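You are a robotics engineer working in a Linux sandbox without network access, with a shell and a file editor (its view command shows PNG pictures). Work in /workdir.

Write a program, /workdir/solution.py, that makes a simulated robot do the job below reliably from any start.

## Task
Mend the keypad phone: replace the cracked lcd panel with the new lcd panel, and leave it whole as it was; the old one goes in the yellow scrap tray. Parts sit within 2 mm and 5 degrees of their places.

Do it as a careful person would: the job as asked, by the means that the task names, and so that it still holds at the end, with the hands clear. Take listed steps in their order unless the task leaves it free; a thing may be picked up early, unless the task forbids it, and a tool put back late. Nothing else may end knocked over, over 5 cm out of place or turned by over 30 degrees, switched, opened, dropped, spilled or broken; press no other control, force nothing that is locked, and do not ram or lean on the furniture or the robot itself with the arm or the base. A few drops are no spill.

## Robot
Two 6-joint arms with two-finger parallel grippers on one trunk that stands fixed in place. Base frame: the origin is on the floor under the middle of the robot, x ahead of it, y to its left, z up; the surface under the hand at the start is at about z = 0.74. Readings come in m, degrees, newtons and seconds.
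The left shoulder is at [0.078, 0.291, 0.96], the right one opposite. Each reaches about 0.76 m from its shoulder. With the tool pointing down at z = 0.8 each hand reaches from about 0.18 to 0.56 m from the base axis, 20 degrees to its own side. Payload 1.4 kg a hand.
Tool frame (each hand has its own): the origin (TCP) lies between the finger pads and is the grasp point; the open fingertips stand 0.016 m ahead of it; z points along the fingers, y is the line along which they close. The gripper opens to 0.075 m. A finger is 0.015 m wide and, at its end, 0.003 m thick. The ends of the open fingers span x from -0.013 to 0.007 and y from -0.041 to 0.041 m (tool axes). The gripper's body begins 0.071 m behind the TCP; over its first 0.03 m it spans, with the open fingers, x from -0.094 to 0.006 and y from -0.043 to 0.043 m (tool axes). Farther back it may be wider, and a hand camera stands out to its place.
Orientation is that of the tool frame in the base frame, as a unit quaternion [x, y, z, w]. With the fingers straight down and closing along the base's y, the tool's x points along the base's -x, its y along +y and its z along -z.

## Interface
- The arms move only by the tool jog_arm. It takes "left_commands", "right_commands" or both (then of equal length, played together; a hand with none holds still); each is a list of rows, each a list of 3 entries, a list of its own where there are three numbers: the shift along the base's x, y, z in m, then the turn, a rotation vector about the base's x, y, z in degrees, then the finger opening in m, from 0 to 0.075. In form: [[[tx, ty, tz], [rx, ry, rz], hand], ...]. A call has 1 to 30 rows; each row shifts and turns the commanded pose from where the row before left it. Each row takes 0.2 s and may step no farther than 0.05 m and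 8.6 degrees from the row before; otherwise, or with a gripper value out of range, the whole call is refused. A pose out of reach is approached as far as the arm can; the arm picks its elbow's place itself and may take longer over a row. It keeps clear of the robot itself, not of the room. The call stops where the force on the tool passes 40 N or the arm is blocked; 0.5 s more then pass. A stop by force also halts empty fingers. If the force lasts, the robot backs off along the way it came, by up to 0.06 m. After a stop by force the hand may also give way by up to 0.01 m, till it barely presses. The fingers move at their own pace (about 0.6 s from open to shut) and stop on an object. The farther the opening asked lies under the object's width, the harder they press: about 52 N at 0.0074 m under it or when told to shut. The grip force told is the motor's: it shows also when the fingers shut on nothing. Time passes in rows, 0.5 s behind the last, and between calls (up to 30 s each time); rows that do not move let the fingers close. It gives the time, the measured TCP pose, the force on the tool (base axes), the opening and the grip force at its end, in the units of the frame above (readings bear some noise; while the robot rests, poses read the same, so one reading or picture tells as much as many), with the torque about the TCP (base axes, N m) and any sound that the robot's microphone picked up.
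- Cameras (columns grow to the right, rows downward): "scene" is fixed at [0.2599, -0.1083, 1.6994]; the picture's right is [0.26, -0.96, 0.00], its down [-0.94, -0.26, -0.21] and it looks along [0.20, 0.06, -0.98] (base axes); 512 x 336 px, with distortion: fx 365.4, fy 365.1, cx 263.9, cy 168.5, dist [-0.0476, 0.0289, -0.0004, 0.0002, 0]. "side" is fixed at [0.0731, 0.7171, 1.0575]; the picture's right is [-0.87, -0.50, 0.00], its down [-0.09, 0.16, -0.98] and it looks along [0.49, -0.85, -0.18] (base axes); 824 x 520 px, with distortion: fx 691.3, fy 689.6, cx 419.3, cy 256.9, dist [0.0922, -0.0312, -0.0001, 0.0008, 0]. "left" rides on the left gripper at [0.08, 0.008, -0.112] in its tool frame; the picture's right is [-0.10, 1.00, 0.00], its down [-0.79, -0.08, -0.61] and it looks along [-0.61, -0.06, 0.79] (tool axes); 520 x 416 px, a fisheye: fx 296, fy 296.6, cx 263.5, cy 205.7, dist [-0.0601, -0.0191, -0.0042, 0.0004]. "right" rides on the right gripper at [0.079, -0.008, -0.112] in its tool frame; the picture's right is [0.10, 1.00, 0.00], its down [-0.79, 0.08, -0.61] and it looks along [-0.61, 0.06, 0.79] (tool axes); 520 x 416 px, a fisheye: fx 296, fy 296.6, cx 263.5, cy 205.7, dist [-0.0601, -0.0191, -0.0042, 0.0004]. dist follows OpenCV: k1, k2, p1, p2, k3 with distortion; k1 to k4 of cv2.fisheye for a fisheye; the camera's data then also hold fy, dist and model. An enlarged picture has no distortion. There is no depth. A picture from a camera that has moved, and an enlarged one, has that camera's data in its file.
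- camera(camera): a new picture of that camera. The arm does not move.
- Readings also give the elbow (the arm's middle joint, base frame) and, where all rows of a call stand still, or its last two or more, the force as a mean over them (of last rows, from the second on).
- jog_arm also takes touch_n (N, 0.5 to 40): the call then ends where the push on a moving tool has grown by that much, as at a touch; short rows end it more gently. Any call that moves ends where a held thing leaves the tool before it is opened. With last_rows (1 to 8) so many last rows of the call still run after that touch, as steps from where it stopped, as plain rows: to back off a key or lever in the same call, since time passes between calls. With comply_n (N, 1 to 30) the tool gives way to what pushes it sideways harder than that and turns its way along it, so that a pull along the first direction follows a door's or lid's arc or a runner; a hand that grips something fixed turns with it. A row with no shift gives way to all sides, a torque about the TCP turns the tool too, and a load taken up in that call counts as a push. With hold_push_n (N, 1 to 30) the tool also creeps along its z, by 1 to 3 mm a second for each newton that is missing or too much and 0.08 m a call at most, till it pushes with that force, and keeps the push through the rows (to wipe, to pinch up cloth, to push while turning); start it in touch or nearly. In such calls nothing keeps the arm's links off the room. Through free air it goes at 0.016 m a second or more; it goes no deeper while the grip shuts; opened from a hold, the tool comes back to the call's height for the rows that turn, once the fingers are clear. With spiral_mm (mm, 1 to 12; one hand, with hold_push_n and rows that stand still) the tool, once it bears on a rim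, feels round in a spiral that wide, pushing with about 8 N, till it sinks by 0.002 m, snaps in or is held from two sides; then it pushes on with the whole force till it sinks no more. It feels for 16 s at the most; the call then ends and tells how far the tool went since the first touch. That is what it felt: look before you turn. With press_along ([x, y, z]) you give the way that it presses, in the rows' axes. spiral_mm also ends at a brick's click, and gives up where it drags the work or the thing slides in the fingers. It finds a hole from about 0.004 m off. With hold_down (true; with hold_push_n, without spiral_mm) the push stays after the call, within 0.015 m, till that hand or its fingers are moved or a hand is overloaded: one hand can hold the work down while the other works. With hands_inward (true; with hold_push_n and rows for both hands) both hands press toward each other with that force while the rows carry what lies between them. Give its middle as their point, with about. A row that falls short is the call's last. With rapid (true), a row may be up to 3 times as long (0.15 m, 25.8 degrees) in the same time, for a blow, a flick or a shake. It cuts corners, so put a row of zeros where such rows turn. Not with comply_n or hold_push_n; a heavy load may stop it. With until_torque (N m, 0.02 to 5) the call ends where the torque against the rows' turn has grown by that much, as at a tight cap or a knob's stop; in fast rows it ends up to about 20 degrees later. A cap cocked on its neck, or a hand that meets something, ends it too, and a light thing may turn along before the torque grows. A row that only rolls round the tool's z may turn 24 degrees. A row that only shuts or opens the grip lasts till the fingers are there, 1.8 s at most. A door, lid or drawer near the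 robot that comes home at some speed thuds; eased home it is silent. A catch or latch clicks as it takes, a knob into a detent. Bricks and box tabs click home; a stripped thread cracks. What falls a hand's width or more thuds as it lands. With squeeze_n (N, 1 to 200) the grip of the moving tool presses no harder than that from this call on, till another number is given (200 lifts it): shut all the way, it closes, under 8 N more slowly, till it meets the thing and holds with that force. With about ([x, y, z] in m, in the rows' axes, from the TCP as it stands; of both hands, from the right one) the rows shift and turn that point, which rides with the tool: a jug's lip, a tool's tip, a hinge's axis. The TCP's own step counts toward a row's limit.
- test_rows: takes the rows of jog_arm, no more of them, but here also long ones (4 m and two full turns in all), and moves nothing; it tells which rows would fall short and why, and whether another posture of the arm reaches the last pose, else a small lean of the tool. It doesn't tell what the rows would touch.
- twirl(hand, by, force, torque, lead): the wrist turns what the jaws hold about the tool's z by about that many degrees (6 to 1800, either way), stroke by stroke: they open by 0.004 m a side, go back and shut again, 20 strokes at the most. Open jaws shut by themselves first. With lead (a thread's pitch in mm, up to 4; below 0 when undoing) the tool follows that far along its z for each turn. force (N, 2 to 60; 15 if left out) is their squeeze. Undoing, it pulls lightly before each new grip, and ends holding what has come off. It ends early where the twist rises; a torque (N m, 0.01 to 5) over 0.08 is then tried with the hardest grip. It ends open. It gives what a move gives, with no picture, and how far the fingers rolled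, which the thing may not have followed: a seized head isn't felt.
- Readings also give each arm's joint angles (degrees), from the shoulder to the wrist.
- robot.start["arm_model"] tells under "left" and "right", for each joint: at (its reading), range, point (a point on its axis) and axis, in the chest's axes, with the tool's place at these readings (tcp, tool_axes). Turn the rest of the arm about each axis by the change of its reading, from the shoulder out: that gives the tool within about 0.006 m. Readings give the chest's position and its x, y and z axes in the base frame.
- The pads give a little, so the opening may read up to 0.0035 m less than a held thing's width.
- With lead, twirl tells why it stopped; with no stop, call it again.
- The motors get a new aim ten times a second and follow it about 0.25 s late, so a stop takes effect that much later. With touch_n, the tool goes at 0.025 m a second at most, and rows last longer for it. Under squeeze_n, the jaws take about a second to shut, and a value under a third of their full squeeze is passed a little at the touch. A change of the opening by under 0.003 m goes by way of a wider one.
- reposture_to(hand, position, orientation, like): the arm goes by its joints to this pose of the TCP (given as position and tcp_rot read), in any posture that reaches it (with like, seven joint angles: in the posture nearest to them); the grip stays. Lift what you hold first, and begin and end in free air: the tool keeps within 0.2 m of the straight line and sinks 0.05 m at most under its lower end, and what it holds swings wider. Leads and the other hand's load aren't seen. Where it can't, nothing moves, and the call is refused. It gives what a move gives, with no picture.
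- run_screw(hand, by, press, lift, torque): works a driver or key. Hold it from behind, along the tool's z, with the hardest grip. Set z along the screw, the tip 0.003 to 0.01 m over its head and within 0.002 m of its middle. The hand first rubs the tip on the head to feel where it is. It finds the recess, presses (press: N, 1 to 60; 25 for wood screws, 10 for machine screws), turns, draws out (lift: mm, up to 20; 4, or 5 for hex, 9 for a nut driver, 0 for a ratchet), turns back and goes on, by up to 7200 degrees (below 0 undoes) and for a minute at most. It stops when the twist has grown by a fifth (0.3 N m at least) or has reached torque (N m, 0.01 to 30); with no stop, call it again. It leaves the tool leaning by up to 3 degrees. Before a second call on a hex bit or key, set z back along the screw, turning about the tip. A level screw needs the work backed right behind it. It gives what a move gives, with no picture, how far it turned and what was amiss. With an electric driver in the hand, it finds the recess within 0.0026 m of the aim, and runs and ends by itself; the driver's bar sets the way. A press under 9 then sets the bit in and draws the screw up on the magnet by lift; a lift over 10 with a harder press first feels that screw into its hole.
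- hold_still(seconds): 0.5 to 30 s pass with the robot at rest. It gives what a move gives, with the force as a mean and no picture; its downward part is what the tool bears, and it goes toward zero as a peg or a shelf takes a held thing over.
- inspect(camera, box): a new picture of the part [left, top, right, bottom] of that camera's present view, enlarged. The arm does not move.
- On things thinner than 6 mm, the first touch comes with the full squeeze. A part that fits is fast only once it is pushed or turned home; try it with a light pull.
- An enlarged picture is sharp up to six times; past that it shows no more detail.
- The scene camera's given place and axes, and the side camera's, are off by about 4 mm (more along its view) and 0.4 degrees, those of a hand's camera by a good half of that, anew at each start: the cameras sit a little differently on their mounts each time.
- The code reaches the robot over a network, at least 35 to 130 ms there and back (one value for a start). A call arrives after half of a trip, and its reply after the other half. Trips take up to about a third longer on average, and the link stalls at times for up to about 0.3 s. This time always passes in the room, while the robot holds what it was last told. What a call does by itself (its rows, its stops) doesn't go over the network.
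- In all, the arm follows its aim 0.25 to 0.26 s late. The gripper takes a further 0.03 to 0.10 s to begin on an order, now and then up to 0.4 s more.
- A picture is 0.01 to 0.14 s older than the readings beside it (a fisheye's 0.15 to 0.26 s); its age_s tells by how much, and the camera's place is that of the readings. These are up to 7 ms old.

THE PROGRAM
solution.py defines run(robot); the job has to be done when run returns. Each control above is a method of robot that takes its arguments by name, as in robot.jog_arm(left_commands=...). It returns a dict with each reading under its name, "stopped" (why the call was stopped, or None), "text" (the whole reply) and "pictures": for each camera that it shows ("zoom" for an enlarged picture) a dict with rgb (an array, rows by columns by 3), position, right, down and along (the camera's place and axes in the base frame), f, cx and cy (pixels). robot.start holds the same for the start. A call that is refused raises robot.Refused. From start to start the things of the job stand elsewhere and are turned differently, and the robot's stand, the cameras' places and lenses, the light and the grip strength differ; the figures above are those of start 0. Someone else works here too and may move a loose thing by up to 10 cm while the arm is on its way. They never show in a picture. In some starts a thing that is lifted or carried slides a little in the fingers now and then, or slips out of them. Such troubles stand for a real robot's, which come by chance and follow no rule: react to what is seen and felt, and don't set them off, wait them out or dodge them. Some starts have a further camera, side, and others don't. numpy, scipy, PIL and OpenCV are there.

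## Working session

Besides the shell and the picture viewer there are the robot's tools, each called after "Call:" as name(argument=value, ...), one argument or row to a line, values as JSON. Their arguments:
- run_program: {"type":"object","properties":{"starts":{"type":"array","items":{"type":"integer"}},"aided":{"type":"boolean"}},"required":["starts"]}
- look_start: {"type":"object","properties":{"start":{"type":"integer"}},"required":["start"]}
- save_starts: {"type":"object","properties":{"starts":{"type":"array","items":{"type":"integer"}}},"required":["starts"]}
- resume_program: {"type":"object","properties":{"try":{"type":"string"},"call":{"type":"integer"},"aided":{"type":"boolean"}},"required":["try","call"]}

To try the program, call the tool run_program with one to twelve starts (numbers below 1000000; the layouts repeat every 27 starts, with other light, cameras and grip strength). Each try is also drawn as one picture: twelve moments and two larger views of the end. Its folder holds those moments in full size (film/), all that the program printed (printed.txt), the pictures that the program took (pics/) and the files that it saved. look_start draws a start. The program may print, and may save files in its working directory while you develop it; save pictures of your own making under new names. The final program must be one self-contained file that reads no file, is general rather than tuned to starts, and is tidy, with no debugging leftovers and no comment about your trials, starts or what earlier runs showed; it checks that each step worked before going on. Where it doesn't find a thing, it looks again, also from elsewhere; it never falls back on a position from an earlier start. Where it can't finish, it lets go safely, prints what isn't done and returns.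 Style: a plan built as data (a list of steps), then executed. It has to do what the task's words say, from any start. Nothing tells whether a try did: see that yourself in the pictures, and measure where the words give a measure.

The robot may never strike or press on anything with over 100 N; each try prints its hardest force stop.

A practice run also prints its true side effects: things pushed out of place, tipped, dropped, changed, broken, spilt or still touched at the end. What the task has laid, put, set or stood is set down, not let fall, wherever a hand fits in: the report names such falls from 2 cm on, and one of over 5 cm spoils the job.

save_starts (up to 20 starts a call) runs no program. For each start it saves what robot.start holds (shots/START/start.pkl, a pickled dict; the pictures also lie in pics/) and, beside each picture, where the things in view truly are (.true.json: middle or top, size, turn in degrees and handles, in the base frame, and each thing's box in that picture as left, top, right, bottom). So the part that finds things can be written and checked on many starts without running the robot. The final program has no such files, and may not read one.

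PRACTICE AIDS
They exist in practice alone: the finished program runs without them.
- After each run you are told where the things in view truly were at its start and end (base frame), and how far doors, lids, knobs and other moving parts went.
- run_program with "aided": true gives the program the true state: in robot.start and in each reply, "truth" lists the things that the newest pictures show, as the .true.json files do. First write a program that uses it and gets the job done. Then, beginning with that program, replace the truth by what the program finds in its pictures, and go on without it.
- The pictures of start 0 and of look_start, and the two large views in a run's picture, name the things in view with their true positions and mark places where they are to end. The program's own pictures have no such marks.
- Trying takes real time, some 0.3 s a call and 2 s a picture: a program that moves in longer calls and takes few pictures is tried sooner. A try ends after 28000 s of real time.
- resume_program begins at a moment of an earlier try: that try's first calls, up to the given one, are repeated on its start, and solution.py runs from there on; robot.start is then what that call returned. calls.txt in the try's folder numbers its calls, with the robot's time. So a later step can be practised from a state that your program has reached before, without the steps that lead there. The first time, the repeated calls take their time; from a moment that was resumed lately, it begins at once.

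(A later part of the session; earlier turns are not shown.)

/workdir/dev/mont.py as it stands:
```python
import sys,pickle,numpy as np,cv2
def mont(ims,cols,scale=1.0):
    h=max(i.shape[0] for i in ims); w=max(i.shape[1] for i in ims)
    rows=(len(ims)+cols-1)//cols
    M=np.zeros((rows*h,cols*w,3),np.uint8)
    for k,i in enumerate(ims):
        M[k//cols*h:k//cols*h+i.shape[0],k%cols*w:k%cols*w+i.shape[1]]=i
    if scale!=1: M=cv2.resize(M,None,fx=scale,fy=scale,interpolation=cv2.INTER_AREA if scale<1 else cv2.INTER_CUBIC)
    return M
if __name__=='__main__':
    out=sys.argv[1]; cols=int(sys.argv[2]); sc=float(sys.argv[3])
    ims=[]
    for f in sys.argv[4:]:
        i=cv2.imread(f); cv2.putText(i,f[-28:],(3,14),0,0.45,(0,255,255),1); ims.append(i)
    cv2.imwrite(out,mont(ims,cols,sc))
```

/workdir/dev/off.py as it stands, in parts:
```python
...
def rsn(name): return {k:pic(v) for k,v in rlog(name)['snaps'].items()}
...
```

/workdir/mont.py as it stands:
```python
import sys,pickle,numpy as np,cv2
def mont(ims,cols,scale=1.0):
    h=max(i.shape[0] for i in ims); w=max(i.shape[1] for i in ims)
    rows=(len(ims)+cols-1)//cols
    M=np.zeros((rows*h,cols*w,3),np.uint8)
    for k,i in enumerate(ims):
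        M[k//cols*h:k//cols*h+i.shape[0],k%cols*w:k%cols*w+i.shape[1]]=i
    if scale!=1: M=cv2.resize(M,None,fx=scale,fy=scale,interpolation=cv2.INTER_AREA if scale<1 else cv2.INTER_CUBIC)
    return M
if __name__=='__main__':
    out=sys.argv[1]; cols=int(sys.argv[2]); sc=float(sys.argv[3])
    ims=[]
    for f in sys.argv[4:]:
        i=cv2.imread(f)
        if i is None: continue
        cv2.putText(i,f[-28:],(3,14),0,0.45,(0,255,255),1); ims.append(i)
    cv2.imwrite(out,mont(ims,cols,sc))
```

```bash
cd /workdir && cat src/d_arm.py
```

```text
# ---------------------------------------------------------------- the arms

class Trouble(Exception):
    """A step did not work."""


JOINTS = [0, 1, 3, 4, 5, 6]
SHOULDER, ELBOW, WRIST, ROLL = np.eye(6)[[1, 2, 3, 5]]
STIFFNESS = np.array([1400, 1400, 1400, 175, 175, 175])
LAG = np.array([0.45, 1.5, 0.7, 0.9, 0.8, 0.7])
KICK = np.array([0.9, 2.7, 1.4, 1.5, 1.4, 1.0])
PULSE_GAIN = np.array([0.5, 1.0, 0.8, 0.6, 0.5, 0.5])
PULSE_SCATTER = np.array([0.04, 0.25, 0.3, 0.12, 0.06, 0.06])
COMFORT = np.array([[-140, -60, 33, -70, 30, -116], [165, 110, 146, 81, 150, 116]])
FULL_STRETCH = 22  # the elbow's reading
# The readings are truest with the arm straight ahead. How far they are likely off: six joints (degrees), then a shift (mm).
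STRAIGHT_AHEAD = np.array([0, 45, 75, 60, 90, 0])
LIKELY_ERRORS = np.array([0.6, 0.6, 0.9, 4, 1.7, 1.6, 5, 5, 1.5])


class Arm:
    """One arm. Poses are those of the point between the fingertips, corrected by what the camera has shown."""

    def __init__(self, robot, side):
        self.robot, self.side = robot, side
        start = robot.start
        model = start["arm_model"][side]
        chest = frame(np.array(start["chest position"]) * 1000, np.array(start["chest axes"]).T)
        self.home = np.array(model["at"])[JOINTS]
        self.limits = np.array(model["range"])[JOINTS]
        self.pivots = carry(chest, np.array(model["point"])[JOINTS] * 1000)
        axes = np.array(model["axis"])[JOINTS] @ chest[:3, :3].T
        self.axes = axes / np.linalg.norm(axes, axis=1)[:, None]
        self.shoulder = self.pivots[0]
        self.home_tip = chest @ frame(np.array(model["tcp"]) * 1000, squared(np.array(model["tool_axes"]).T)) @ TCP_TO_TIP
        self.lens = Picture(start["pictures"][side])
        self.mount = inverse(self.home_tip) @ self.lens.pose
        self.assume(np.zeros(9))
        self.lag, self.kick, self.bias = LAG.copy(), KICK.copy(), np.zeros(6)
        self.heard, self.stopped = "", False
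        self.read(start)
        self.aim, self.commanded = self.joints, self.tcp(self.joints)
        self.opening = self.width

    def forward(self, joints):
        """The tip's pose and its change with each joint."""
        pose, pivots, axes = np.eye(4), [], []
        for pivot, axis, angle in zip(self.pivots, self.axes, joints - self.home):
            pivots.append(carry(pose, pivot))
            axes.append(pose[:3, :3] @ axis)
            rotation = turn(axis * angle)
            pose = pose @ frame(pivot - rotation @ pivot, rotation)
        pose = pose @ self.home_tip
        return pose, np.vstack([np.radians(np.cross(axes, pose[:3, 3] - np.array(pivots))).T, np.array(axes).T])

    def assume(self, errors):
        self.errors = errors
        self.drift = shift(*errors[6:] + (self.forward(STRAIGHT_AHEAD)[0] - self.forward(STRAIGHT_AHEAD + errors[:6])[0])[:3, 3])

    def actual(self, joints):
        """As forward, with the readings' errors allowed for."""
        pose, slopes = self.forward(joints + self.errors[:6])
        return self.drift @ pose, slopes

    def solve(self, goal, joints):
        """The joint readings near the given ones that bring the tip to goal, and by how many mm they miss it."""
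        weights = np.array([1, 1, 1, 5, 5, 5])
        for _ in range(20):
            pose, slopes = self.actual(joints)
            error = gap(goal, pose) * weights
            if np.abs(error).max() < 0.02:
                break
            slopes = slopes * weights[:, None]
            step = np.linalg.solve(slopes.T @ slopes + 0.02 * np.eye(6), slopes.T @ error)
            if step[2] < (left := FULL_STRETCH - joints[2]):  # the other joints do what they can
                step = ELBOW * left + np.linalg.solve(slopes.T @ slopes + np.diag(0.02 + 1e6 * ELBOW), slopes.T @ (error - slopes[:, 2] * left))
            joints = joints + step * min(1, 25 / np.abs(step).max())
        return joints, np.linalg.norm(error)

    def bearing(self, place):
        return np.degrees(np.arctan2(place[1] - self.shoulder[1], place[0] - self.shoulder[0]))

    def posture(self, goal):
        """The joint readings for a pose, and how many degrees they stay inside the range where the arm works well."""
        swing = self.bearing(goal[:3, 3]) - self.bearing(self.home_tip[:3, 3])
        twist = heading(goal) - heading(self.home_tip) - swing
        roll = (self.home[5] + twist * np.sign(self.axes[5, 2]) + 180) % 360 - 180
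        joints, miss = self.solve(goal, np.array([self.home[0] + swing * np.sign(self.axes[0, 2]), 45, 75, 65, 90, roll]))
        return joints, min((joints - COMFORT[0]).min(), (COMFORT[1] - joints).min()) - 10 * miss

    def raised(self, pose, z):
        """The pose at height z or over, drawn toward the shoulder where the arm would be stretched."""
        pose = shift(z=max(0, z - pose[2, 3])) @ pose
        inward = shift(*turn((0, 0, self.bearing(pose[:3, 3]))) @ (-6, 0, 0))
        for _ in range(20):
            if self.posture(pose)[0][2] > 28:
                break
            pose = inward @ pose
        return pose

    def read(self, reply):
        side = self.side
        coarse = np.array(reply[side + "_joint angles"])[JOINTS]
        tip = frame(np.array(reply[side + "_position"]) * 1000,
                    Rotation.from_quat(reply[side + "_tcp_rot"]).as_matrix()) @ TCP_TO_TIP
        pose, slopes = self.forward(coarse)
        weights = np.array([10, 10, 10, 17, 17, 17])
        system = np.vstack([slopes * weights[:, None], 35 * np.eye(6)])
        self.joints = coarse + np.linalg.lstsq(system, np.r_[gap(tip, pose) * weights, np.zeros(6)], rcond=None)[0]
        self.width = reply[side + "_gripper_width"] * 1000
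        self.heard += reply.get("heard", "")
        self.reply, self.moved = reply, True

    @property
    def tip(self):
        return self.actual(self.joints)[0]

    def is_really_at(self, tip):
        """Takes the likeliest errors that explain where the tip is."""
        for _ in range(3):
            pose, slopes = self.actual(self.joints)
            slopes[:3] -= self.forward(STRAIGHT_AHEAD + self.errors[:6])[1][:3]
            slopes = np.c_[slopes, np.eye(6, 3)]
            self.assume(LIKELY_ERRORS * (np.linalg.pinv(slopes * LIKELY_ERRORS) @ (gap(tip, pose) + slopes @ self.errors)))

    def look(self, points=None, margin=12):
        """A picture from the hand's camera, enlarged round the points."""
        self.lens.pose = self.tip @ self.mount
        time.sleep(0.25 * self.moved)
        self.moved = False
        if points is None:
            return Picture(self.robot.camera(camera=self.side)["pictures"][self.side], self.lens.pose)
        reply = self.robot.inspect(camera=self.side, box=self.lens.box_round(points, margin, 190))
        return Picture(reply["pictures"]["zoom"], self.lens.pose)

    def blocks(self):
        return hand_blocks(self.tip, self.width)

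    def tcp(self, joints):
        return self.forward(joints)[0] @ inverse(TCP_TO_TIP)

    def play(self, aims, **options):
        """Sends joint aims as rows, one each. The robot takes rows to 0.1 mm and 0.01 degrees; the next row makes up the rest."""
        aims = np.clip(aims, self.limits[:, 0] + 0.3, self.limits[:, 1] - 0.3)
        for first in range(0, len(aims), 30):
            rows, pose = [], self.commanded
            for aim in aims[first:first + 30]:
                step = gap(self.tcp(aim), pose)
                step = np.r_[step[:3].round(1), step[3:].round(2)]
                rows.append([(step[:3] / 1000).tolist(), step[3:].tolist(), float(np.clip(self.opening, 0, 75)) / 1000])
                pose = moved(pose, step)
            self.read(self.robot.jog_arm(**{self.side + "_commands": rows}, rapid=True, **options))
            self.aim, self.commanded = aim, pose
            if stopped := self.reply["stopped"] or next((text for name, text in self.reply.items() if "out of reach" in name), None):
                self.stopped = True
                raise Trouble(f"the {self.side} arm was stopped: {stopped}")

    @property
    def rest(self):
        """The aims at which the joints stay where they are."""
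        return self.joints + self.bias

    def grip(self, opening, **options):
        """Moves the fingers till they reach that opening or stop on something."""
        self.opening = opening
        before = np.inf
        for _ in range(5):
            self.play([self.aim], **options)
            if abs(self.width - opening) < 0.9 or abs(self.width - before) < 0.3:
                return
            before = self.width

    def way(self, start, begin, goal, pace):
        """The poses and joint readings on a swing from start (at the readings begin) to goal, with an even change of height."""
        end, span = self.posture(goal)[0], goal[:3, 3] - start[:3, 3]
        count = int(max(np.linalg.norm(span) / pace, np.abs(end - begin).max() / 9)) + 1
        for part in np.arange(1, count + 1) / count:
            guess = begin + part * (end - begin)
            pose = self.actual(guess)[0]
            pose[2, 3] = start[2, 3] + part * span[2]
            yield pose, self.solve(pose, guess)[0]

    def go(self, *goals, pace=25.0):
        """Swings through the goals; the joints' friction is allowed for on the way."""
        path = [self.joints]
        for start, goal in zip((self.tip, *goals), goals):
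            path += [joints for _, joints in self.way(start, path[-1], goal, pace)]
        slack, slacks = np.zeros(6), []
        for step in np.diff(path, axis=0):
            slack = np.clip(slack + 4 * step / self.lag, -1, 1)
            slacks.append(slack)
        aims = np.array(path) + self.bias + self.lag * [slacks[0], *slacks]
        self.play([*aims, aims[-1], path[-1] + self.bias])
        ahead = np.clip(path[-1] - self.joints, -1, 1) * (np.abs(slack) == 1)
        trace2("   go", path[-1] - self.joints, slack, self.bias, self.lag)
        self.bias = np.clip(self.bias + 0.2 * ahead, -LAG, LAG)
        self.lag = np.clip(self.lag + 0.2 * slack * ahead, 0.3 * LAG, 2 * LAG)

    def rise(self, height, pace=4.0):
        goal = self.raised(self.tip, self.tip[2, 3] + height)
        for _ in range(3):
            self.go(goal, pace=pace)
            if self.tip[2, 3] > goal[2, 3] - 0.35 * height:
                return

    def strain(self, force):
        """How far the joints' aims must lie ahead of them for the tip to push with that force (N)."""
        return np.degrees(self.forward(self.joints)[1][:3].T @ np.array(force, float)) / STIFFNESS

    def lowering(self, joints):
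        """The shoulder's turn that lowers the tip by a millimetre."""
        return SHOULDER / -self.forward(joints)[1][2, 1]

    def over(self, goal, height):
        """The pose from which the shoulder alone lowers the tip by height onto goal."""
        joints = self.solve(goal, self.joints)[0]
        return self.actual(joints - height * self.lowering(joints))[0]

    def land(self, drop, force=3.0, beyond=8):
        """Lowers the hand by the shoulder alone till it bears on something about drop mm below."""
        rest, per_mm = self.rest, self.lowering(self.joints)
        push = SHOULDER * self.strain((0, 0, -force))
        begin = SHOULDER * self.lag
        for depth in drop + np.arange(0, beyond + 1, 4):
            end = SHOULDER * self.lag + push + depth * per_mm
            self.play([*(rest + np.linspace(begin, end, int((end - begin)[1] / 0.35) + 2)), rest + end])
            trace("   land", drop, depth, "z", self.tip[2, 3], "ahead", self.aim - self.rest, "lag", self.lag[1], "push", push[1], "F", self.reply[self.side + "_contact_force"])
            if (self.aim - self.rest - self.lag - push / 2)[1] > 0:
                return
            begin = end
        raise Trouble(f"the {self.side} hand found nothing to bear on")

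    def bear(self, pushes):
        """With the hand in touch, plays rows of (force along x, y, z in N, roll in degrees), and eases off."""
        rest = self.rest + SHOULDER * self.lag
        self.play([*(rest + self.strain(push[:3]) + ROLL * push[3] for push in pushes), rest, rest - SHOULDER * self.lag / 2])

    def ease(self):
        self.bear(())

    def regain(self):
        """After a stop, makes the commanded pose known again."""
        self.aim, self.commanded, self.stopped = self.joints, self.tcp(self.joints), False
        aim = self.rest - SHOULDER * self.lag / 2
        tcp = self.tcp(aim)
        try:
            self.read(self.robot.reposture_to(hand=self.side, position=(tcp[:3, 3] / 1000).tolist(), like=self.reply[self.side + "_joint angles"],
                                              orientation=Rotation.from_matrix(tcp[:3, :3]).as_quat().tolist()))
            self.aim, self.commanded = aim, tcp
        except self.robot.Refused as refusal:
            print(refusal)

    def pulse(self, steps):
        """Moves stuck joints by small steps with a short push past their friction."""
        before, rest, signs = self.joints, self.rest, np.sign(steps)
        self.play([rest + signs * self.kick + steps / PULSE_GAIN, rest + steps])
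        done = self.joints - before
        stuck = signs * done < 0.3 * np.abs(steps)
        short = (np.clip(0.5 * signs * (steps - done) / PULSE_GAIN, -0.4, 0.3) + 0.04 * KICK * stuck) * np.abs(signs)
        self.kick = np.clip(self.kick + 0.65 * short, 0.4 * KICK, 2 * KICK)
        crept = np.clip(0.3 * done, -0.2, 0.2) * (signs == 0) * (np.abs(done) > 0.15)
        self.bias = np.clip(self.bias + 0.35 * signs * short - crept, -LAG, LAG)
        trace2("     done", done, self.kick, self.bias)

    def off(self, goal, point=(0, 0, 0)):
        """By how much a point that rides with the tip misses its goal, and its change with each joint, in the goal's axes."""
        pose, slopes = self.actual(self.joints)
        slopes[:3] += np.radians(np.cross(slopes[3:].T, pose[:3, :3] @ point)).T
        axes = np.kron(np.eye(2), goal[:3, :3].T)
        return axes @ gap(goal @ shift(*point), pose @ shift(*point)), axes @ slopes

    def settle(self, goal, within, point=(0, 0, 0), tries=10):
        """Pulses as few joints as will do till the tip is at goal, within those bounds."""
        kick, bias = self.kick, self.bias
        for _ in range(tries):
            error, slopes = self.off(goal, point)
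            error, slopes = error / within, slopes / np.array(within)[:, None]
            if np.abs(error).max() < 1:
                return
            effect = (slopes ** 2).sum(0)
            plans = []
            for chosen, damping in itertools.product(np.array(list(itertools.product((False, True), repeat=6)))[1:], (1e-2, 2e-3, 3e-4)):
                used, steps = slopes[:, chosen], np.zeros(6)
                steps[chosen] = np.linalg.solve(used.T @ used + np.diag(damping * effect[chosen]), used.T @ error)
                rest = error - slopes @ steps
                scatter = effect @ (PULSE_SCATTER ** 2 * chosen + (0.2 * steps) ** 2)
                plans.append((max(np.abs(rest).max(), 0.8), rest @ rest + 0.3 * scatter, tuple(steps)))
            steps = np.array(min(plans)[2])
            trace2("   pulse", error * within, steps)
            self.pulse(steps * min(1, 1.2 / np.abs(steps).max()))
        if (self.kick > 1.8 * KICK).any():  # something is in the way, so the pulses told nothing about friction
            self.kick, self.bias = (kick + KICK) / 2, bias / 2

    def find_fingers(self):
        """Corrects the camera's place on the hand from the outline of the fingers."""
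        fingers, tip = finger_shape(self.width), self.tip
        picture = self.look(carry(tip, fingers.outline.points), 18)
        fit = locate(picture, fingers, about(tip, lifts=(0, -3, 3)), 8, doubt=(10, 10, 10, 0.1, 0.1, 0.1), keep=6, enough=0.9)
        snap("fingers_" + self.side, picture, tip=tip, width=self.width, fit=fit.pose)
        trace("fingers", self.side, fit.share, gap(inverse(tip) @ fit.pose, np.eye(4)))
        if fit.share > 0.7:
            self.mount = inverse(fit.pose) @ picture.pose
        return fit.share > 0.7
```

```bash
cd /workdir && cat dev/e26.py dev/ehead.py dev/sum.sh dev/rec.sh dev/r.sh dev/sn.py mk.sh; cat src/c_shapes.py; ls runs/057_start41 runs/057_start41/* | head -60
```

```text
def main(robot):
    job=robot.job=Job(robot); steps(job,0,1)
    for h in range(3):
        steps(job,1,2); steps(job,6,7)
def run(robot):
    import traceback
    rec=Recorder(robot)
    try: main(rec)
    except Exception as e: trace('CRASH',traceback.format_exc()); print('CRASH',repr(e)[:200])
    save_all(rec)
#!/bin/bash
for d in "$@"; do for r in /workdir/runs/${d}_*; do echo "## $(basename $r) $(grep -a '===== end' $r/trace.txt) snaps $(grep -ac 'None snap' $r/trace.txt) $(grep -a 'rider.*False' $r/trace2.txt | wc -l) regrips $(( $(grep -ac '^  grip' $r/trace.txt) - $(grep -ac '^PICK' $r/trace.txt) ))"; grep -a "TROUBLE\|GAVE\|CRASH\|DROPPED\|SHOVE" $r/trace.txt | cut -c1-170; grep -a -A12 Traceback $r/printed.txt | tail -8; done; done
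#!/bin/bash
for d in "$@"; do for r in /workdir/runs/${d}*; do echo "## $(basename $r)"; grep -a "TROUBLE\|GAVE\|CRASH\|DROPPED\|TIDY\|SHOVE\|  wide\|LOOSE" $r/trace.txt | grep -av "on purpose" | sed 's/  */ /g; s/\[ /[/g; s/\(\.[0-9]\)[0-9]\([] ]\)/\1\2/g; s/TROUBLE .* the \(.* arm was\|fingers missed\)/TROUBLE \1/' | cut -c1-150; done; done
#!/bin/bash
# r.sh run call first [last] : build a resuming solution
cat > /workdir/dev/res.py <<X
def main(robot):
    job=resume(robot,'$1',$2); steps(job,$3,${4:-99})
X
/workdir/mk.sh dev/ehead.py dev/res.py
# usage: sn.py run key [key...] : draws the fits of the snaps whose names start with the keys
from off import *
def shown(p,k,sc=1.0):
    im=None; bl=hand_blocks(p.tip,p.width) if hasattr(p,'tip') else []
    if hasattr(p,'fit'):
        sh=THINGS[p.part].shape if hasattr(p,'part') else (finger_shape(p.width) if 'fing' in k else HOLDER)
        im=draw(p,carry(p.fit,sh.seen(p,p.fit,[] if 'fing' in k else bl)[0]),(255,0,255),sc)
    else: im=draw(p,np.zeros((0,3)),sc=sc)
    cv2.putText(im,k,(3,14),0,.5,(0,255,255),1); return im
if __name__=='__main__':
    S=rsn(sys.argv[1]); keys=sys.argv[2:]
    if not keys: print(list(S))
    else:
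        ks=[k for q in keys for k in S if k.startswith(q) or q==k[3:]]
        out([shown(S[k],k,1.0 if len(ks)>4 else 1.5) for k in ks],3 if len(ks)>4 else 2)
#!/bin/bash
# dev build: core + dev tools + experiment
cd /workdir; cat src/[a-y]_*.py dev/devtools.py > dev/core.py; cat dev/core.py "$@" > solution.py; python3 -c "import ast;ast.parse(open('solution.py').read())"
# ---------------------------------------------------------------- shapes (mm)
# The holder's frame stands on the bench under the middle of the phone: x across it, y toward the keypad end.

HOLDER = Shape(rectangle((-33.55, 33.55), (-87.55, 87.55), 8, 5.8, 5, slack=0.5)
               + rectangle((-13, 13), (-70, -58), 25.9, pitch=2.5, sides="swe")
               + rectangle((-13, 13), (58, 70), 25.9, pitch=2.5, sides="nwe")
               + circle(-25, -78, 9.8, 4) + circle(25, -78, 9.8, 4) + circle(-25, 78, 9.8, 4) + circle(25, 78, 9.8, 4),
               [((-24.3, -57.3, 23), (24.3, 57.3, 26.5)), ((-12.8, -69.8, 9), (12.8, 69.8, 25.5)), ((-7, -88, 12), (7, -70, 28)),
                ((-33, -87, 0), (33, 87, 7.5))])
OPEN_FRONT = Shape(rectangle((-17.97, 17.97), (4.16, 46.16), 27.95, slack=0.2) + rectangle((-24, 24), (-57, 57), 26.4, 7.3, slack=0.05))

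# A loose thing's frame lies in the middle of its underside.
BACK_SHAPE = Shape(rectangle((-24, 24), (-57, 57), 12.55, 7.3) + circle(0, -18.78, 12.55, 4.7, 16)
                   + rectangle((-7, 7), (-42.9, -32.65), 12.55, pitch=1.8, sides="ns", slack=1)
                   + rectangle((-17, 17), (-56.5, 0), 12.55, sides="s", slack=1), [((-24, -57, 0), (24, 57, 12.4))])
LOUDSPEAKER = ellipse(0, -38, 5.2, 8.05, 5.55, 20)
CAMERA_MODULE = circle(0, -19, 7, 3, 16) + rectangle((-4.2, 4.2), (-23.2, -14.8), 5.4, pitch=1.5, slack=0.3)
BOARD_SHAPE = Shape(rectangle((-21.2, 21.2), (-54.4, 54.4), 1, 4.5, slack=0.3)
                    + rectangle((-14.05, 11.9), (-4.7, 10.15), 2, pitch=2.5, slack=0.3)
                    + rectangle((-17.05, 16.8), (14.3, 44.1), 2, pitch=3, slack=0.3) + LOUDSPEAKER,
                    [((-21.2, -54.4, -0.2), (21.2, 54.4, 0.8))])
PANEL_SHAPE = Shape(rectangle((-17.52, 17.52), (-23, 23), 3.1, pitch=2.5) + foot((-17.5, 17.5), (-23, 23), 0, pitch=4)
                    + rectangle((-17.52, 17.52), (-23, 23), 3.1, pitch=4, sides="s", slack=1)
                    + rectangle((-10, 10), (11, 23), 3.2, pitch=2, sides="swe", slack=1), [((-17.5, -23, 0), (17.5, 23, 3))])
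GREEN_DOT = Shape(circle(0, -10.57, 3.2, 6, 28))
TRAY_SHAPE = Shape(rectangle((-45, 45), (-55, 55), 24, 10, 50) + rectangle((-45, 45), (-55, 55), 0, 10, 50),
                   [((-45, -55, 0), (45, 55, 4)), ((-45, -55, 0), (-38, 55, 24)), ((38, -55, 0), (45, 55, 24)),
                    ((-45, -55, 0), (45, -48, 24)), ((-45, 48, 0), (45, 55, 24))])

# A finger's outline as its hand's camera sees it: (tool x, distance outside the opening, tool z), from the tool's end.
FINGER_LINES = (((4.0, 0.18, 0), (-3.0, 0.18, 0), 4), ((-7.7, 0.18, -3.25), (-16.7, 0.15, -13.5), 8),
                ((6.35, 3.15, -3.15), (6.25, 7.2, -26), 10), ((6.4, 8.7, -30.9), (6.5, 12.9, -41.1), 8),
                ((6.1, 1.2, -0.2), (6.1, 2.0, -0.2), 3))
TCP_TO_TIP = shift(z=16)


def finger_shape(opening):
    points, along = [], []
    for side, (start, end, count) in itertools.product((-1, 1), FINGER_LINES):
        start, end = (np.array([x, side * (opening / 2 + out), z]) for x, out, z in (start, end))
        points += list(np.linspace(start, end, count))
        along += [(end - start) / np.linalg.norm(end - start)] * count
    return Shape(Outline(points, along, np.zeros((len(points), 3)), 1.0))


def finger_hull(shut, opening):
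    """Points on the fingers' skin while they close from opening to shut."""
    return np.array([(x, side * y, z) for z, back, thick in ((0, -3, 2), (-4, -8, 3), (-13, -17, 5), (-26, -27, 7), (-41, -42, 13))
                     for x in np.linspace(back, 6, 6) for y in np.linspace(shut / 2 + 3, opening / 2 + thick, 4) for side in (-1, 1)])


def hand_blocks(tip, opening):
    """Boxes round the fingers and the gripper's body."""
    blocks = [(tip, (-110, -60, -130), (9, 60, -72))]
    for side, (back, thick, low, high) in itertools.product(
            (-1, 1), ((-12, 5, -7, 1), (-21, 7, -17, -7), (-33, 10, -30, -17), (-55, 16, -45, -30), (-95, 26, -75, -45))):
        ys = sorted((side * (opening / 2 - 0.7), side * (opening / 2 + thick)))
        blocks.append((tip, (back, ys[0], low), (7.5, ys[1], high)))
    return blocks


runs/057_start41/calls.txt
runs/057_start41/film.png
runs/057_start41/log.pkl
runs/057_start41/printed.txt
runs/057_start41/solution.py
runs/057_start41/trace.txt
runs/057_start41/trace2.txt

runs/057_start41:
calls.txt
film
film.png
log.pkl
pics
printed.txt
solution.py
trace.txt
trace2.txt

runs/057_start41/film:
00_0s.png
01_24s.png
02_41s.png
03_61s.png
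04_79s.png
05_98s.png
06_110s.png
07_132s.png
08_156s.png
09_183s.png
10_217s.png
11_243s.png

runs/057_start41/pics:
000_left.json
000_left.png
000_right.json
000_right.png
000_scene.json
000_scene.png
000_side.json
000_side.png
002_zoom.json
002_zoom.png
005_zoom.json
005_zoom.png
006_zoom.json
006_zoom.png
007_zoom.json
007_zoom.png
008_zoom.json
008_zoom.png
009_zoom.json
009_zoom.png
010_zoom.json
010_zoom.png
011_zoom.json
011_zoom.png
014_zoom.json
014_zoom.png
```

```bash
cd /workdir && sed 's/  */ /g; s/\[ /[/g' runs/057_start41/trace.txt | cut -c1-220 | grep -av "sync\|search\|outline" | head -150
```

```text
===== find the phone, the scrap tray and the new panel n 0
fingers left 0.95 [0.94 -1.22 -3.37 0.21 -0.03 -0.14]
fingers right 0.95 [-3.08 1.15 0.19 0.07 -0.09 -0.05]
===== end n 15
===== take off the back n 15
direct 2.0 left (270, 0)
PICK back left (270, 0) n 15
 see back 0.89 95 moved [0.06 0.01 -0.07 0.15 0.51 -0.03] at [537.51 47.45 766.93] tilt 0.53 seat [0.06 0.01 -0.07 0.15 0.51 -0.03]
 see back 0.93 99 moved [0.10 0.07 -0.25 -0.10 -0.09 0.04] at [537.61 47.52 766.68] tilt 0.43 seat [0.16 0.08 -0.32 0.05 0.42 0.01]
 lined [-0.46 0.15 0.09 0.12 0.38 0.06] n 26
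 see back 0.92 98 moved [0.02 0.04 0.32 0.23 -0.11 -0.14] at [537.63 47.56 767.01] tilt 0.42 seat [0.18 0.12 0.01 0.28 0.31 -0.12]
 grip 47.7 n 29 [0.08 0.66 -0.31 -0.51 -0.05 0.03]
 [call 30] None pop
 load back 0.84 80 w 47.7 moved [-0.05 -0.14 0.26 -0.19 -0.14 0.09] held [0.06 -0.60 2.13 0.61 0.19 -0.10]
SET DOWN back [386.00 128.00 740.00] n 31
 load back 0.86 82 w 47.7 moved [0.02 0.03 -0.01 0.03 -0.04 0.00] held [0.04 -0.63 2.14 0.58 0.23 -0.10]
 land 6.78 6.78 z 740.98 ahead [-0.01 2.02 0.10 -0.10 0.01 0.09] lag 1.52 push 0.74 F [-2.7, 0.5, 5.6]
 see back 0.92 98 moved [-0.14 0.24 -1.12 0.46 0.41 -0.03] at [384.93 128.12 738.88] tilt 0.61 seat 
===== end n 39
===== snap the back on n 39
direct 2.0 left (270, 0)
PICK back left (270, 0) n 39
 see back 0.91 97 moved [0.66 0.88 0.23 0.00 0.02 0.15] at [385.59 129.01 739.11] tilt 0.63 seat 
 see back 0.92 97 moved [-0.31 -0.47 0.02 -0.16 0.07 -0.23] at [385.28 128.54 739.13] tilt 0.59 seat 
 lined [-0.25 0.27 -0.46 0.27 0.74 -0.23] n 47
 see back 0.87 92 moved [-0.40 -0.39 0.18 0.00 0.03 -0.01] at [384.89 128.15 739.31] tilt 0.62 seat 
 grip 47.8 n 50 [-0.41 -0.27 0.56 -0.77 -0.30 0.22]
 load back 0.84 81 w 47.8 moved [-0.02 0.05 -0.08 0.01 -0.01 0.20] held [0.03 0.09 2.45 0.73 0.24 -0.42]
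FIT back n 52
 load back 0.77 72 w 47.8 moved [-0.26 0.28 0.63 1.10 0.53 0.31] held [0.27 -0.17 1.82 -0.37 -0.28 -0.73]
 seat [0.38 1.12 22.70 0.97 0.58 0.75]
 lined [0.25 -0.28 0.03 0.55 0.26 0.10] n 61
 seat [0.50 -1.04 5.33 0.15 0.30 0.02]
 land 3 3 z 772.71 ahead [-0.06 1.89 0.89 -0.62 -0.01 0.01] lag 1.42 push 0.74 F [-6.1, 4.0, 2.9]
 [call 64] None snap
 see back 0.93 100 moved [0.14 -0.02 -0.18 -0.02 0.37 -0.36] at [537.59 47.41 766.82] tilt 0.37 seat [0.14 -0.02 -0.18 -0.02 0.37 -0.36]
 home? [-0.22 0.13 -0.01 0.50 0.13 -0.04 -0.23 -0.18 -0.32 0.50 -0.18 -0.35]
===== end n 67
===== take off the back n 67
direct 1.9 left (270, 5)
PICK back left (270, 5) n 67
 see back 0.84 98 moved [0.00 -0.03 -0.10 0.20 -0.20 -0.04] at [537.59 47.38 766.72] tilt 0.25 seat [0.14 -0.05 -0.28 0.19 0.17 -0.41]
 see back 0.91 105 moved [-0.07 0.06 -0.19 -0.17 0.06 0.07] at [537.53 47.44 766.53] tilt 0.23 seat [0.08 0.01 -0.47 0.02 0.23 -0.34]
 lined [-0.16 -0.16 0.85 -0.14 0.32 0.05] n 74
 see back 0.86 100 moved [0.03 0.02 0.21 0.16 0.20 -0.04] at [537.56 47.46 766.74] tilt 0.46 seat [0.11 0.03 -0.26 0.17 0.43 -0.38]
 lined [0.34 -0.68 -0.67 -0.18 -0.03 -0.01] n 77
 see back 0.92 107 moved [0.04 0.02 -0.07 0.07 -0.08 -0.06] at [537.60 47.48 766.67] tilt 0.42 seat [0.15 0.04 -0.33 0.25 0.35 -0.44]
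 grip 47.6 n 80 [0.21 1.08 0.08 0.02 0.29 -0.06]
 [call 81] None pop
 load back 0.83 86 w 47.6 moved [-0.09 -0.12 0.22 -0.13 0.10 0.02] held [0.08 -0.61 1.98 -4.89 -0.16 -0.04]
SET DOWN back [386.00 128.00 740.00] n 82
 load back 0.86 90 w 47.6 moved [0.00 0.04 -0.10 0.09 0.09 0.05] held [0.08 -0.65 2.08 -4.98 -0.25 -0.09]
 land 8.43 8.43 z 740.52 ahead [-0.15 2.02 0.04 -0.07 -0.04 0.09] lag 1.55 push 0.74 F [-2.7, 1.0, 4.9]
 see back 0.91 105 moved [0.14 0.03 -1.32 0.55 0.58 -0.11] at [384.50 128.42 738.68] tilt 0.8 seat 
===== end n 91
===== snap the back on n 91
direct 2.0 left (270, 0)
PICK back left (270, 0) n 91
 see back 0.91 97 moved [0.40 1.51 0.33 -0.08 -0.11 0.12] at [384.91 129.93 739.00] tilt 0.67 seat 
 see back 0.92 97 moved [-0.06 -1.08 0.19 -0.27 0.13 -0.23] at [384.85 128.85 739.20] tilt 0.63 seat 
 lined [-0.64 0.83 0.93 0.15 0.39 0.03] n 99
 see back 0.86 91 moved [-0.35 -0.05 -0.10 -0.02 0.08 -0.02] at [384.50 128.80 739.10] tilt 0.71 seat 
 grip 47.9 n 102 [-0.78 0.98 -1.18 -0.44 -0.05 0.06]
 load back 0.86 90 w 47.9 moved [-0.04 0.03 -0.05 -0.01 -0.01 0.18] held [0.04 -0.62 4.09 0.42 0.08 -0.13]
FIT back n 104
 load back 0.84 88 w 47.9 moved [-0.00 0.03 -0.05 0.04 0.03 -0.03] held [0.04 -0.65 4.14 0.38 0.04 -0.11]
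 seat [-0.21 0.55 21.63 -0.11 0.10 -0.16]
 lined [0.22 0.39 -1.80 0.35 0.10 -0.10] n 114
 seat [1.24 -1.03 3.33 -0.05 0.01 -0.11]
 lined [-0.42 1.16 0.08 -0.22 -0.06 0.02] n 122
 seat [1.97 -0.99 5.52 -0.18 -0.42 -0.00]
 lined [-0.34 -0.39 -0.10 0.21 0.10 -0.04] n 125
 seat [0.69 -0.39 5.58 -0.07 -0.10 -0.01]
 land 3 3 z 771.07 ahead [0.07 1.92 -0.10 0.19 0.07 0.03] lag 1.43 push 0.74 F [-4.3, 2.4, 1.5]
 [call 128] None snap
 see back 0.95 102 moved [0.10 0.02 -0.20 0.14 0.50 -0.00] at [537.55 47.45 766.80] tilt 0.52 seat [0.10 0.02 -0.20 0.14 0.50 -0.00]
 home? [0.10 0.02 -0.13 0.11 0.02 0.15 0.10 0.02 -0.55 0.10 0.01 -0.27]
===== end n 131
===== take off the back n 131
direct 1.9 left (270, 5)
PICK back left (270, 5) n 131
 see back 0.85 99 moved [-0.01 -0.07 0.02 0.01 -0.32 -0.04] at [537.54 47.38 766.82] tilt 0.23 seat [0.09 -0.05 -0.18 0.15 0.18 -0.04]
 see back 0.87 101 moved [-0.02 0.08 -0.24 -0.06 0.23 0.07] at [537.53 47.46 766.57] tilt 0.41 seat [0.08 0.03 -0.43 0.08 0.41 0.03]
 lined [-0.33 -0.89 -0.47 -0.01 0.22 0.04] n 142
 see back 0.92 107 moved [-0.02 0.03 -0.17 -0.10 0.00 -0.02] at [537.51 47.49 766.40] tilt 0.41 seat [0.06 0.06 -0.60 -0.02 0.41 0.01]
 grip 47.9 n 145 [0.20 0.06 0.59 -0.19 0.02 -0.10]
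 [call 146] None pop
 load back 0.82 86 w 47.9 moved [-0.11 0.19 0.20 -0.06 -0.06 0.08] held [0.11 -0.14 2.10 -4.73 0.09 0.01]
SET DOWN back [386.00 128.00 740.00] n 148
 load back 0.86 91 w 47.9 moved [0.10 0.06 -0.22 0.19 0.17 0.09] held [0.02 -0.19 2.33 -4.92 -0.08 -0.08]
 land 7.79 7.79 z 740.63 ahead [0.07 2.01 0.02 -0.11 0.01 0.01] lag 1.55 push 0.74 F [-1.9, 0.7, 3.4]
 see back 0.92 107 moved [0.05 -0.41 -1.32 0.27 0.54 -0.17] at [384.38 127.92 738.68] tilt 0.6 seat 
===== end n 157
===== snap the back on n 157
direct 2.0 left (270, 0)
PICK back left (270, 0) n 157
 see back 0.92 98 moved [0.61 1.40 -0.01 -0.13 0.07 0.29] at [384.99 129.32 738.67] tilt 0.63 seat 
 see back 0.91 96 moved [-0.99 -1.21 -0.07 -0.09 -0.00 -0.41] at [384.00 128.11 738.60] tilt 0.61 seat 
 lined [-0.81 0.20 -0.95 0.45 0.90 -0.16] n 165
 see back 0.85 90 moved [0.20 0.15 0.31 -0.05 0.02 0.03] at [384.20 128.25 738.92] tilt 0.63 seat 
 grip 47.7 n 168 [-0.31 0.37 1.17 -0.83 -0.48 0.12]
 load back 0.81 76 w 47.7 moved [0.03 0.01 -0.03 -0.00 -0.05 0.17] held [-0.02 -0.97 1.76 0.95 0.48 -0.36]
FIT back n 170
 load back 0.82 77 w 47.7 moved [-0.02 0.02 -0.01 0.03 -0.01 -0.02] held [-0.00 -0.99 1.77 0.93 0.48 -0.34]
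 seat [0.93 -0.29 24.87 -0.02 -0.37 -0.10]
 lined [0.45 -0.04 0.15 0.36 0.11 0.00] n 176
 seat [0.32 -0.67 5.55 -0.04 0.05 -0.17]
 land 3 3 z 769.71 ahead [-0.06 2.36 -0.43 0.44 0.02 -0.00] lag 1.59 push 0.74 F [0.9, 0.8, 1.4]
 [call 179] None snap
 wide 0.79 104 0.85 112
 see back 0.87 93 moved [0.07 0.02 0.35 0.48 0.40 -0.19] at [537.52 47.45 767.35] tilt 0.63 seat [0.07 0.02 0.35 0.48 0.40 -0.19]
 home? [-0.12 0.10 0.04 0.26 0.10 1.00 -0.12 -0.06 -0.30 0.26 -0.06 0.66]
===== end n 182
```

```bash
cd /workdir && cat dev/devtools.py; cat dev/off.py; cat dev/lg.py
```

```text
import pickle as _pk, os as _os, copy
np.set_printoptions(precision=2,suppress=True,linewidth=250,floatmode='fixed')
_TF=[]; _REC=[]
def trace(*a):
    if not _TF: _TF.append(open('trace.txt','w'))
    print(*[round(float(x),2) if isinstance(x,(float,np.floating)) else x for x in a],flush=True,file=_TF[0])
_TG=[]
def trace2(*a):
    if not _TG: _TG.append(open('trace2.txt','w'))
    print(_REC[0].n if _REC else '',*a,flush=True,file=_TG[0])
THINGS={t.name:t for t in (PHONE,TRAY,*PARTS)}
def arm_state(a): return {k:v for k,v in vars(a).items() if k not in('robot','lens','reply','play')}
def job_state(j):
    d={k:v for k,v in vars(j).items() if k not in('robot','arms','scene','poses','load','bare','strange','fast','astray','misses','travel','balks')}
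    d2=dict(fast=[t.name for t in j.fast])
    return dict(arms=[arm_state(a) for a in j.arms],poses={t.name:p for t,p in j.poses.items()},load=j.load and (j.load.arm.side,j.load.part.name,j.load.grip,j.load.held),more=d,sets=d2,astray={t.name:p for t,p in j.astray.items()},bare=None if j.bare is None else np.packbits([j.bare,j.strange]))
class Recorder:
    def __init__(s,robot): s.r=robot; s.start=robot.start; s.Refused=robot.Refused; s.log=[]; s.n=0; s.job=None; s.states={}; _REC.append(s)
    def keep(s):
        if s.job: s.states[s.n]=_pk.dumps(job_state(s.job))
    def __getattr__(s,name):
        def f(**kw):
            s.keep()
            r=getattr(s.r,name)(**kw); s.n+=1
            s.log.append((name,kw,{k:v for k,v in r.items() if k!='pictures'}))
            if r.get('stopped') or r.get('heard'): trace('  [call %d]'%s.n,r.get('stopped'),r.get('heard'))
            return r
        return f
SNAPS={}
def snap(tag,picture,**more):
    k='%03d%s'%(_REC[0].n if _REC else 0,tag); SNAPS[k]=dict(vars(picture),**more); SNAPS[k]['rgb']=picture.rgb.astype(np.uint8)
def save_all(rec):
    rec.keep(); _pk.dump(dict(start=rec.start,log=rec.log,snaps=SNAPS,states=rec.states,room=(rec.job.bare,rec.job.strange) if rec.job else None),open('log.pkl','wb'))
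def show(a,tag=''): trace(tag,'n',a.robot.n,'tip',a.tip[:3,3],'aim-q',a.aim-a.joints,'w',a.width)
def resume(robot,run,call):
    d=_pk.load(open('/workdir/runs/%s/log.pkl'%run,'rb')); robot.start=d['start']; robot.n=call
    st=_pk.loads(d['states'][call]); j=robot.job=Job(robot); j.bare,j.strange=d["room"]; j.__dict__.update(st['more'])
    for a,v in zip(j.arms,st['arms']): a.__dict__.update(v)
    j.poses={THINGS[k]:p for k,p in st['poses'].items()}
    if st['load']: j.load=Load(j.arms[st['load'][0]=='right'],THINGS[st['load'][1]],*st['load'][2:])
    j.fast={THINGS[n] for n in st['sets']['fast']}; j.astray={THINGS[k]:p for k,p in st.get('astray',{}).items()}
    if st.get('bare') is not None: j.bare,j.strange=np.unpackbits(st['bare'])[:2*j.bare.size].reshape(2,*j.bare.shape)>0
    return j
def steps(job,first=0,last=99):
    for step in PLAN[first:last]:
        trace('=====',step[0],'n',job.robot.n)
        if not carry_out(job,*step): print('not done:',step[0]); trace('GAVE UP'); return
    trace('===== end n',job.robot.n)
def fixed(job,cam,tag,lo,hi,M=None):
    P=Picture(job.robot.start['pictures'][cam]); p=Picture(job.robot.inspect(camera=cam,box=P.box_round(carry(job.poses[PHONE] if M is None else M,corners(lo,hi)),5))['pictures']['zoom']); snap(tag,p)

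def dropping(job,choose,salt=0):
    "opens the fingers in mid-carry where choose(part, count, rng) gives a share of the way"
    rng=np.random.default_rng(int(job.scene.rgb.sum())%100003+salt); counts={}; travel=job.travel
    def trav(arm,goal):
        if not job.load: return travel(arm,goal)
        part=job.load.part; counts[part]=counts.get(part,0)+1; share=choose(part,counts[part],rng)
        if share is None: return travel(arm,goal)
        play=arm.play
        def cut(aims,**o):
            del arm.play; k=max(1,int(share*(len(aims)-4))); aims=np.array(aims[:k+3])
            rows=[]; pose=arm.commanded
            for i,aim in enumerate(aims):
                st=gap(arm.tcp(aim),pose); st=np.r_[st[:3].round(1),st[3:].round(2)]; pose=moved(pose,st)
                rows.append([(st[:3]/1000).tolist(),st[3:].tolist(),0.0 if i<k else (arm.width+3)/1000])
            for f in range(0,len(rows),30):
                arm.read(job.robot.jog_arm(**{arm.side+'_commands':rows[f:f+30]},rapid=True))
                if arm.reply['stopped']: break
            arm.aim=aims[-1]; arm.commanded=pose; arm.opening=arm.width; arm.stopped=bool(arm.reply['stopped'])
            trace('DROPPED',part.name,share,carry(inverse(job.poses[PHONE]),job.load.pose[:3,3]),'n',job.robot.n)
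            raise Trouble('dropped on purpose')
        arm.play=cut
        return travel(arm,goal)
    job.travel=trav
import sys,pickle,json,glob
sys.path.insert(0,'/workdir/dev'); sys.path.insert(0,'/workdir')
from core import *
from mont import mont
def start(s): return pickle.load(open(f'/workdir/shots/{s}/start.pkl','rb'))
def things(s):
    th={}
    for f in glob.glob(f'/workdir/shots/{s}/pics/*.true.json'):
        for t in json.load(open(f))['things']: th[t['name']]=t
    return th
def log(run):
    g=sorted(glob.glob(f'/workdir/runs/{run}*/log.pkl')); return pickle.load(open(g[0],'rb'))
def pic(d):
    p=Picture.__new__(Picture); p.__dict__.update(d); p.rgb=p.rgb.astype(np.float32); return p
def snaps(run): return {k:pic(v) for k,v in log(run)['snaps'].items()}
def ortho(p,M,z,xr,yr,res=0.1,gain=1,tick=5,label=''):
    "view of the plane z of the frame M; columns along +y, rows along +x"
    X,Y=np.meshgrid(np.arange(xr[0],xr[1],res),np.arange(yr[0],yr[1],res),indexing='ij')
    u=p.project(carry(M,np.c_[X.ravel(),Y.ravel(),np.full(X.size,z)])).reshape(*X.shape,2).astype(np.float32)
    im=cv2.remap(p.rgb[...,::-1].astype(np.uint8),u[...,0],u[...,1],cv2.INTER_CUBIC)
    if gain!=1: im=(255*(im/255.)**(1/gain)).astype(np.uint8)
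    im=np.ascontiguousarray(im); st=max(1,tick//5)
    for y in range(int(np.ceil(yr[0])),int(yr[1])):
        if y%st: continue
        c=int(round((y-yr[0])/res)); cv2.line(im,(c,0),(c,12 if y%tick==0 else 5),(0,255,255),1)
        if y%tick==0: cv2.putText(im,str(y),(c-8,24),0,.38,(0,255,255),1)
    for x in range(int(np.ceil(xr[0])),int(xr[1])):
        if x%st: continue
        c=int(round((x-xr[0])/res)); cv2.line(im,(0,c),(12 if x%tick==0 else 5,c),(0,255,255),1)
        if x%tick==0: cv2.putText(im,str(x),(14,c+4),0,.38,(0,255,255),1)
    if label: cv2.putText(im,label,(40,im.shape[0]-8),0,.5,(255,0,255),1)
    return im
def draw(p,P,col=(0,255,0),sc=2,im=None,gain=1):
    if im is None:
        im=cv2.resize(p.rgb[...,::-1].astype(np.uint8),None,fx=sc,fy=sc,interpolation=cv2.INTER_CUBIC)
        if gain!=1: im=(255*(im/255.)**(1/gain)).astype(np.uint8)
    for u in p.project(P):
        if np.abs(u).max()<5000: cv2.circle(im,tuple(np.round(((u+.5)*sc-.5)*16).astype(int)),18,col,-1,cv2.LINE_AA,4)
    return im
def out(ims,cols,sc=1,name='m'): cv2.imwrite(f'/workdir/v/{name}.jpg',mont(ims,cols,sc),[1,92])
F0=shift(530,92,740)
from scipy.optimize import least_squares
def shapefit(S,Ms,model,s0,free,rngs=(8,5,3,2,2),blocks=lambda k:(),refine=(),own=lambda s:()):
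    "S: name->Picture, Ms: name->pose of the model. Fits shape parameters (and poses named in refine)."
    s=dict(s0); Ms=dict(Ms); groups=sorted(set(refine.values())) if refine else []
    for rng in rngs:
        obs={}
        for k,M in Ms.items():
            p=S[k]; o=model(s).at(M); eye=p.pose[:3,3]; sight=eye-o.points
            facing=(sight*o.outward).sum(1)/np.linalg.norm(sight,axis=1); u=p.project(o.points)
            bl=list(blocks(k))+[(M,a,b) for a,b in own(s)]+(hand_blocks(p.tip,getattr(p,'width',75)) if hasattr(p,'tip') else [])
            ok=(facing<o.slack)&p.holds(u,6)&~screened(eye,o.points,bl)
            t=p.project(o.points+0.05*o.along)-u; n=t[:,::-1]*(1,-1)/(np.linalg.norm(t,axis=1)[:,None]+1e-9)
            off,st=find_edges(p,u,n,rng); ok&=st>2.5
            obs[k]=((u+n*off[:,None])[ok],n[ok],ok)
        def res(x):
            t=dict(s); t.update(zip(free,x)); P=model(t).points; r=[]
            for k,M in Ms.items():
                e,n,ok=obs[k]
                if k in refine: i=groups.index(refine[k]); M=M@nudged(x[len(free)+6*i:len(free)+6*i+6])
                if ok.any(): r.append(((S[k].project(carry(M,P[ok]))-e)*n).sum(1))
            r.append(0.1*(x[:len(free)]-[s0[f] for f in free])); r.append(x[len(free):]*0.3)
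            return np.concatenate(r)
        o=least_squares(res,np.r_[[s[f] for f in free],np.zeros(6*len(groups))],loss='cauchy',f_scale=max(0.4,rng/5),max_nfev=20)
        s.update(zip(free,o.x))
        for k in refine:
            i=groups.index(refine[k]); Ms[k]=Ms[k]@nudged(o.x[len(free)+6*i:len(free)+6*i+6])
    print({f:round(float(s[f]),2) for f in free},'med',round(np.median(np.abs(o.fun)),2),len(o.fun))
    return s,Ms
def rlog(name): return pickle.load(open(f'/workdir/runs/{name}/log.pkl','rb'))
def rsn(name): return {k:pic(v) for k,v in rlog(name)['snaps'].items()}
def tpose(t,z=None): c=np.array(t.get('centre',t.get('top')))*1000; return frame((c[0],c[1],740 if z is None else z),turn((0,0,t['yaw']+90)))
from off import *
d=rlog(sys.argv[1]); L=d['log']; a,b=int(sys.argv[2]),int(sys.argv[3]); base=min(d['states']) if d['states'] else 0
for c in range(a,b+1):
    if c-1-base>=len(L): break
    n,kw,r=L[c-1-base]
    side='left' if 'left_commands' in kw else 'right' if 'right_commands' in kw else kw.get('camera',kw.get('hand'))
    if n in('inspect','camera'): print(c,n,side); continue
    st=pickle.loads(d['states'][c]) if c in d['states'] else None
    print(c,n,side,len(kw.get(side+'_commands',[])),'t',r['time'],r[side+'_position'],r[side+'_joint angles'],'aim',st and st['arms'][side=='right']['aim'],'F',r[side+'_contact_force'],'w',r[side+'_gripper_width'],r['stopped'] or '',[(k,v) for k,v in r.items() if 'reach' in k or 'heard' in k or 'short' in k or 'clear' in k])
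```

```bash
cd /workdir/dev && python3 - <<'E'
from sn import *
S=rsn('057_start41'); print(list(S))
E
```

```text
['002fingers_left', '004fingers_right', '009found', '010found', '012phone', '015phone', '017phone', '017see', '020phone', '020see', '027phone', '027see', '031load', '033load', '039see', '041see', '045see', '048see', '052load', '054load', '055phone', '062phone', '067phone', '067see', '069phone', '069see', '073phone', '073see', '075phone', '075see', '078phone', '078see', '082load', '084load', '091see', '093see', '097see', '100see', '104load', '106load', '107phone', '115phone', '123phone', '126phone', '131phone', '131see', '133phone', '133see', '139phone', '139see', '143phone', '143see', '148load', '150load', '157see', '159see', '163see', '166see', '170load', '172load', '173phone', '177phone', '182phone', '182see']
```

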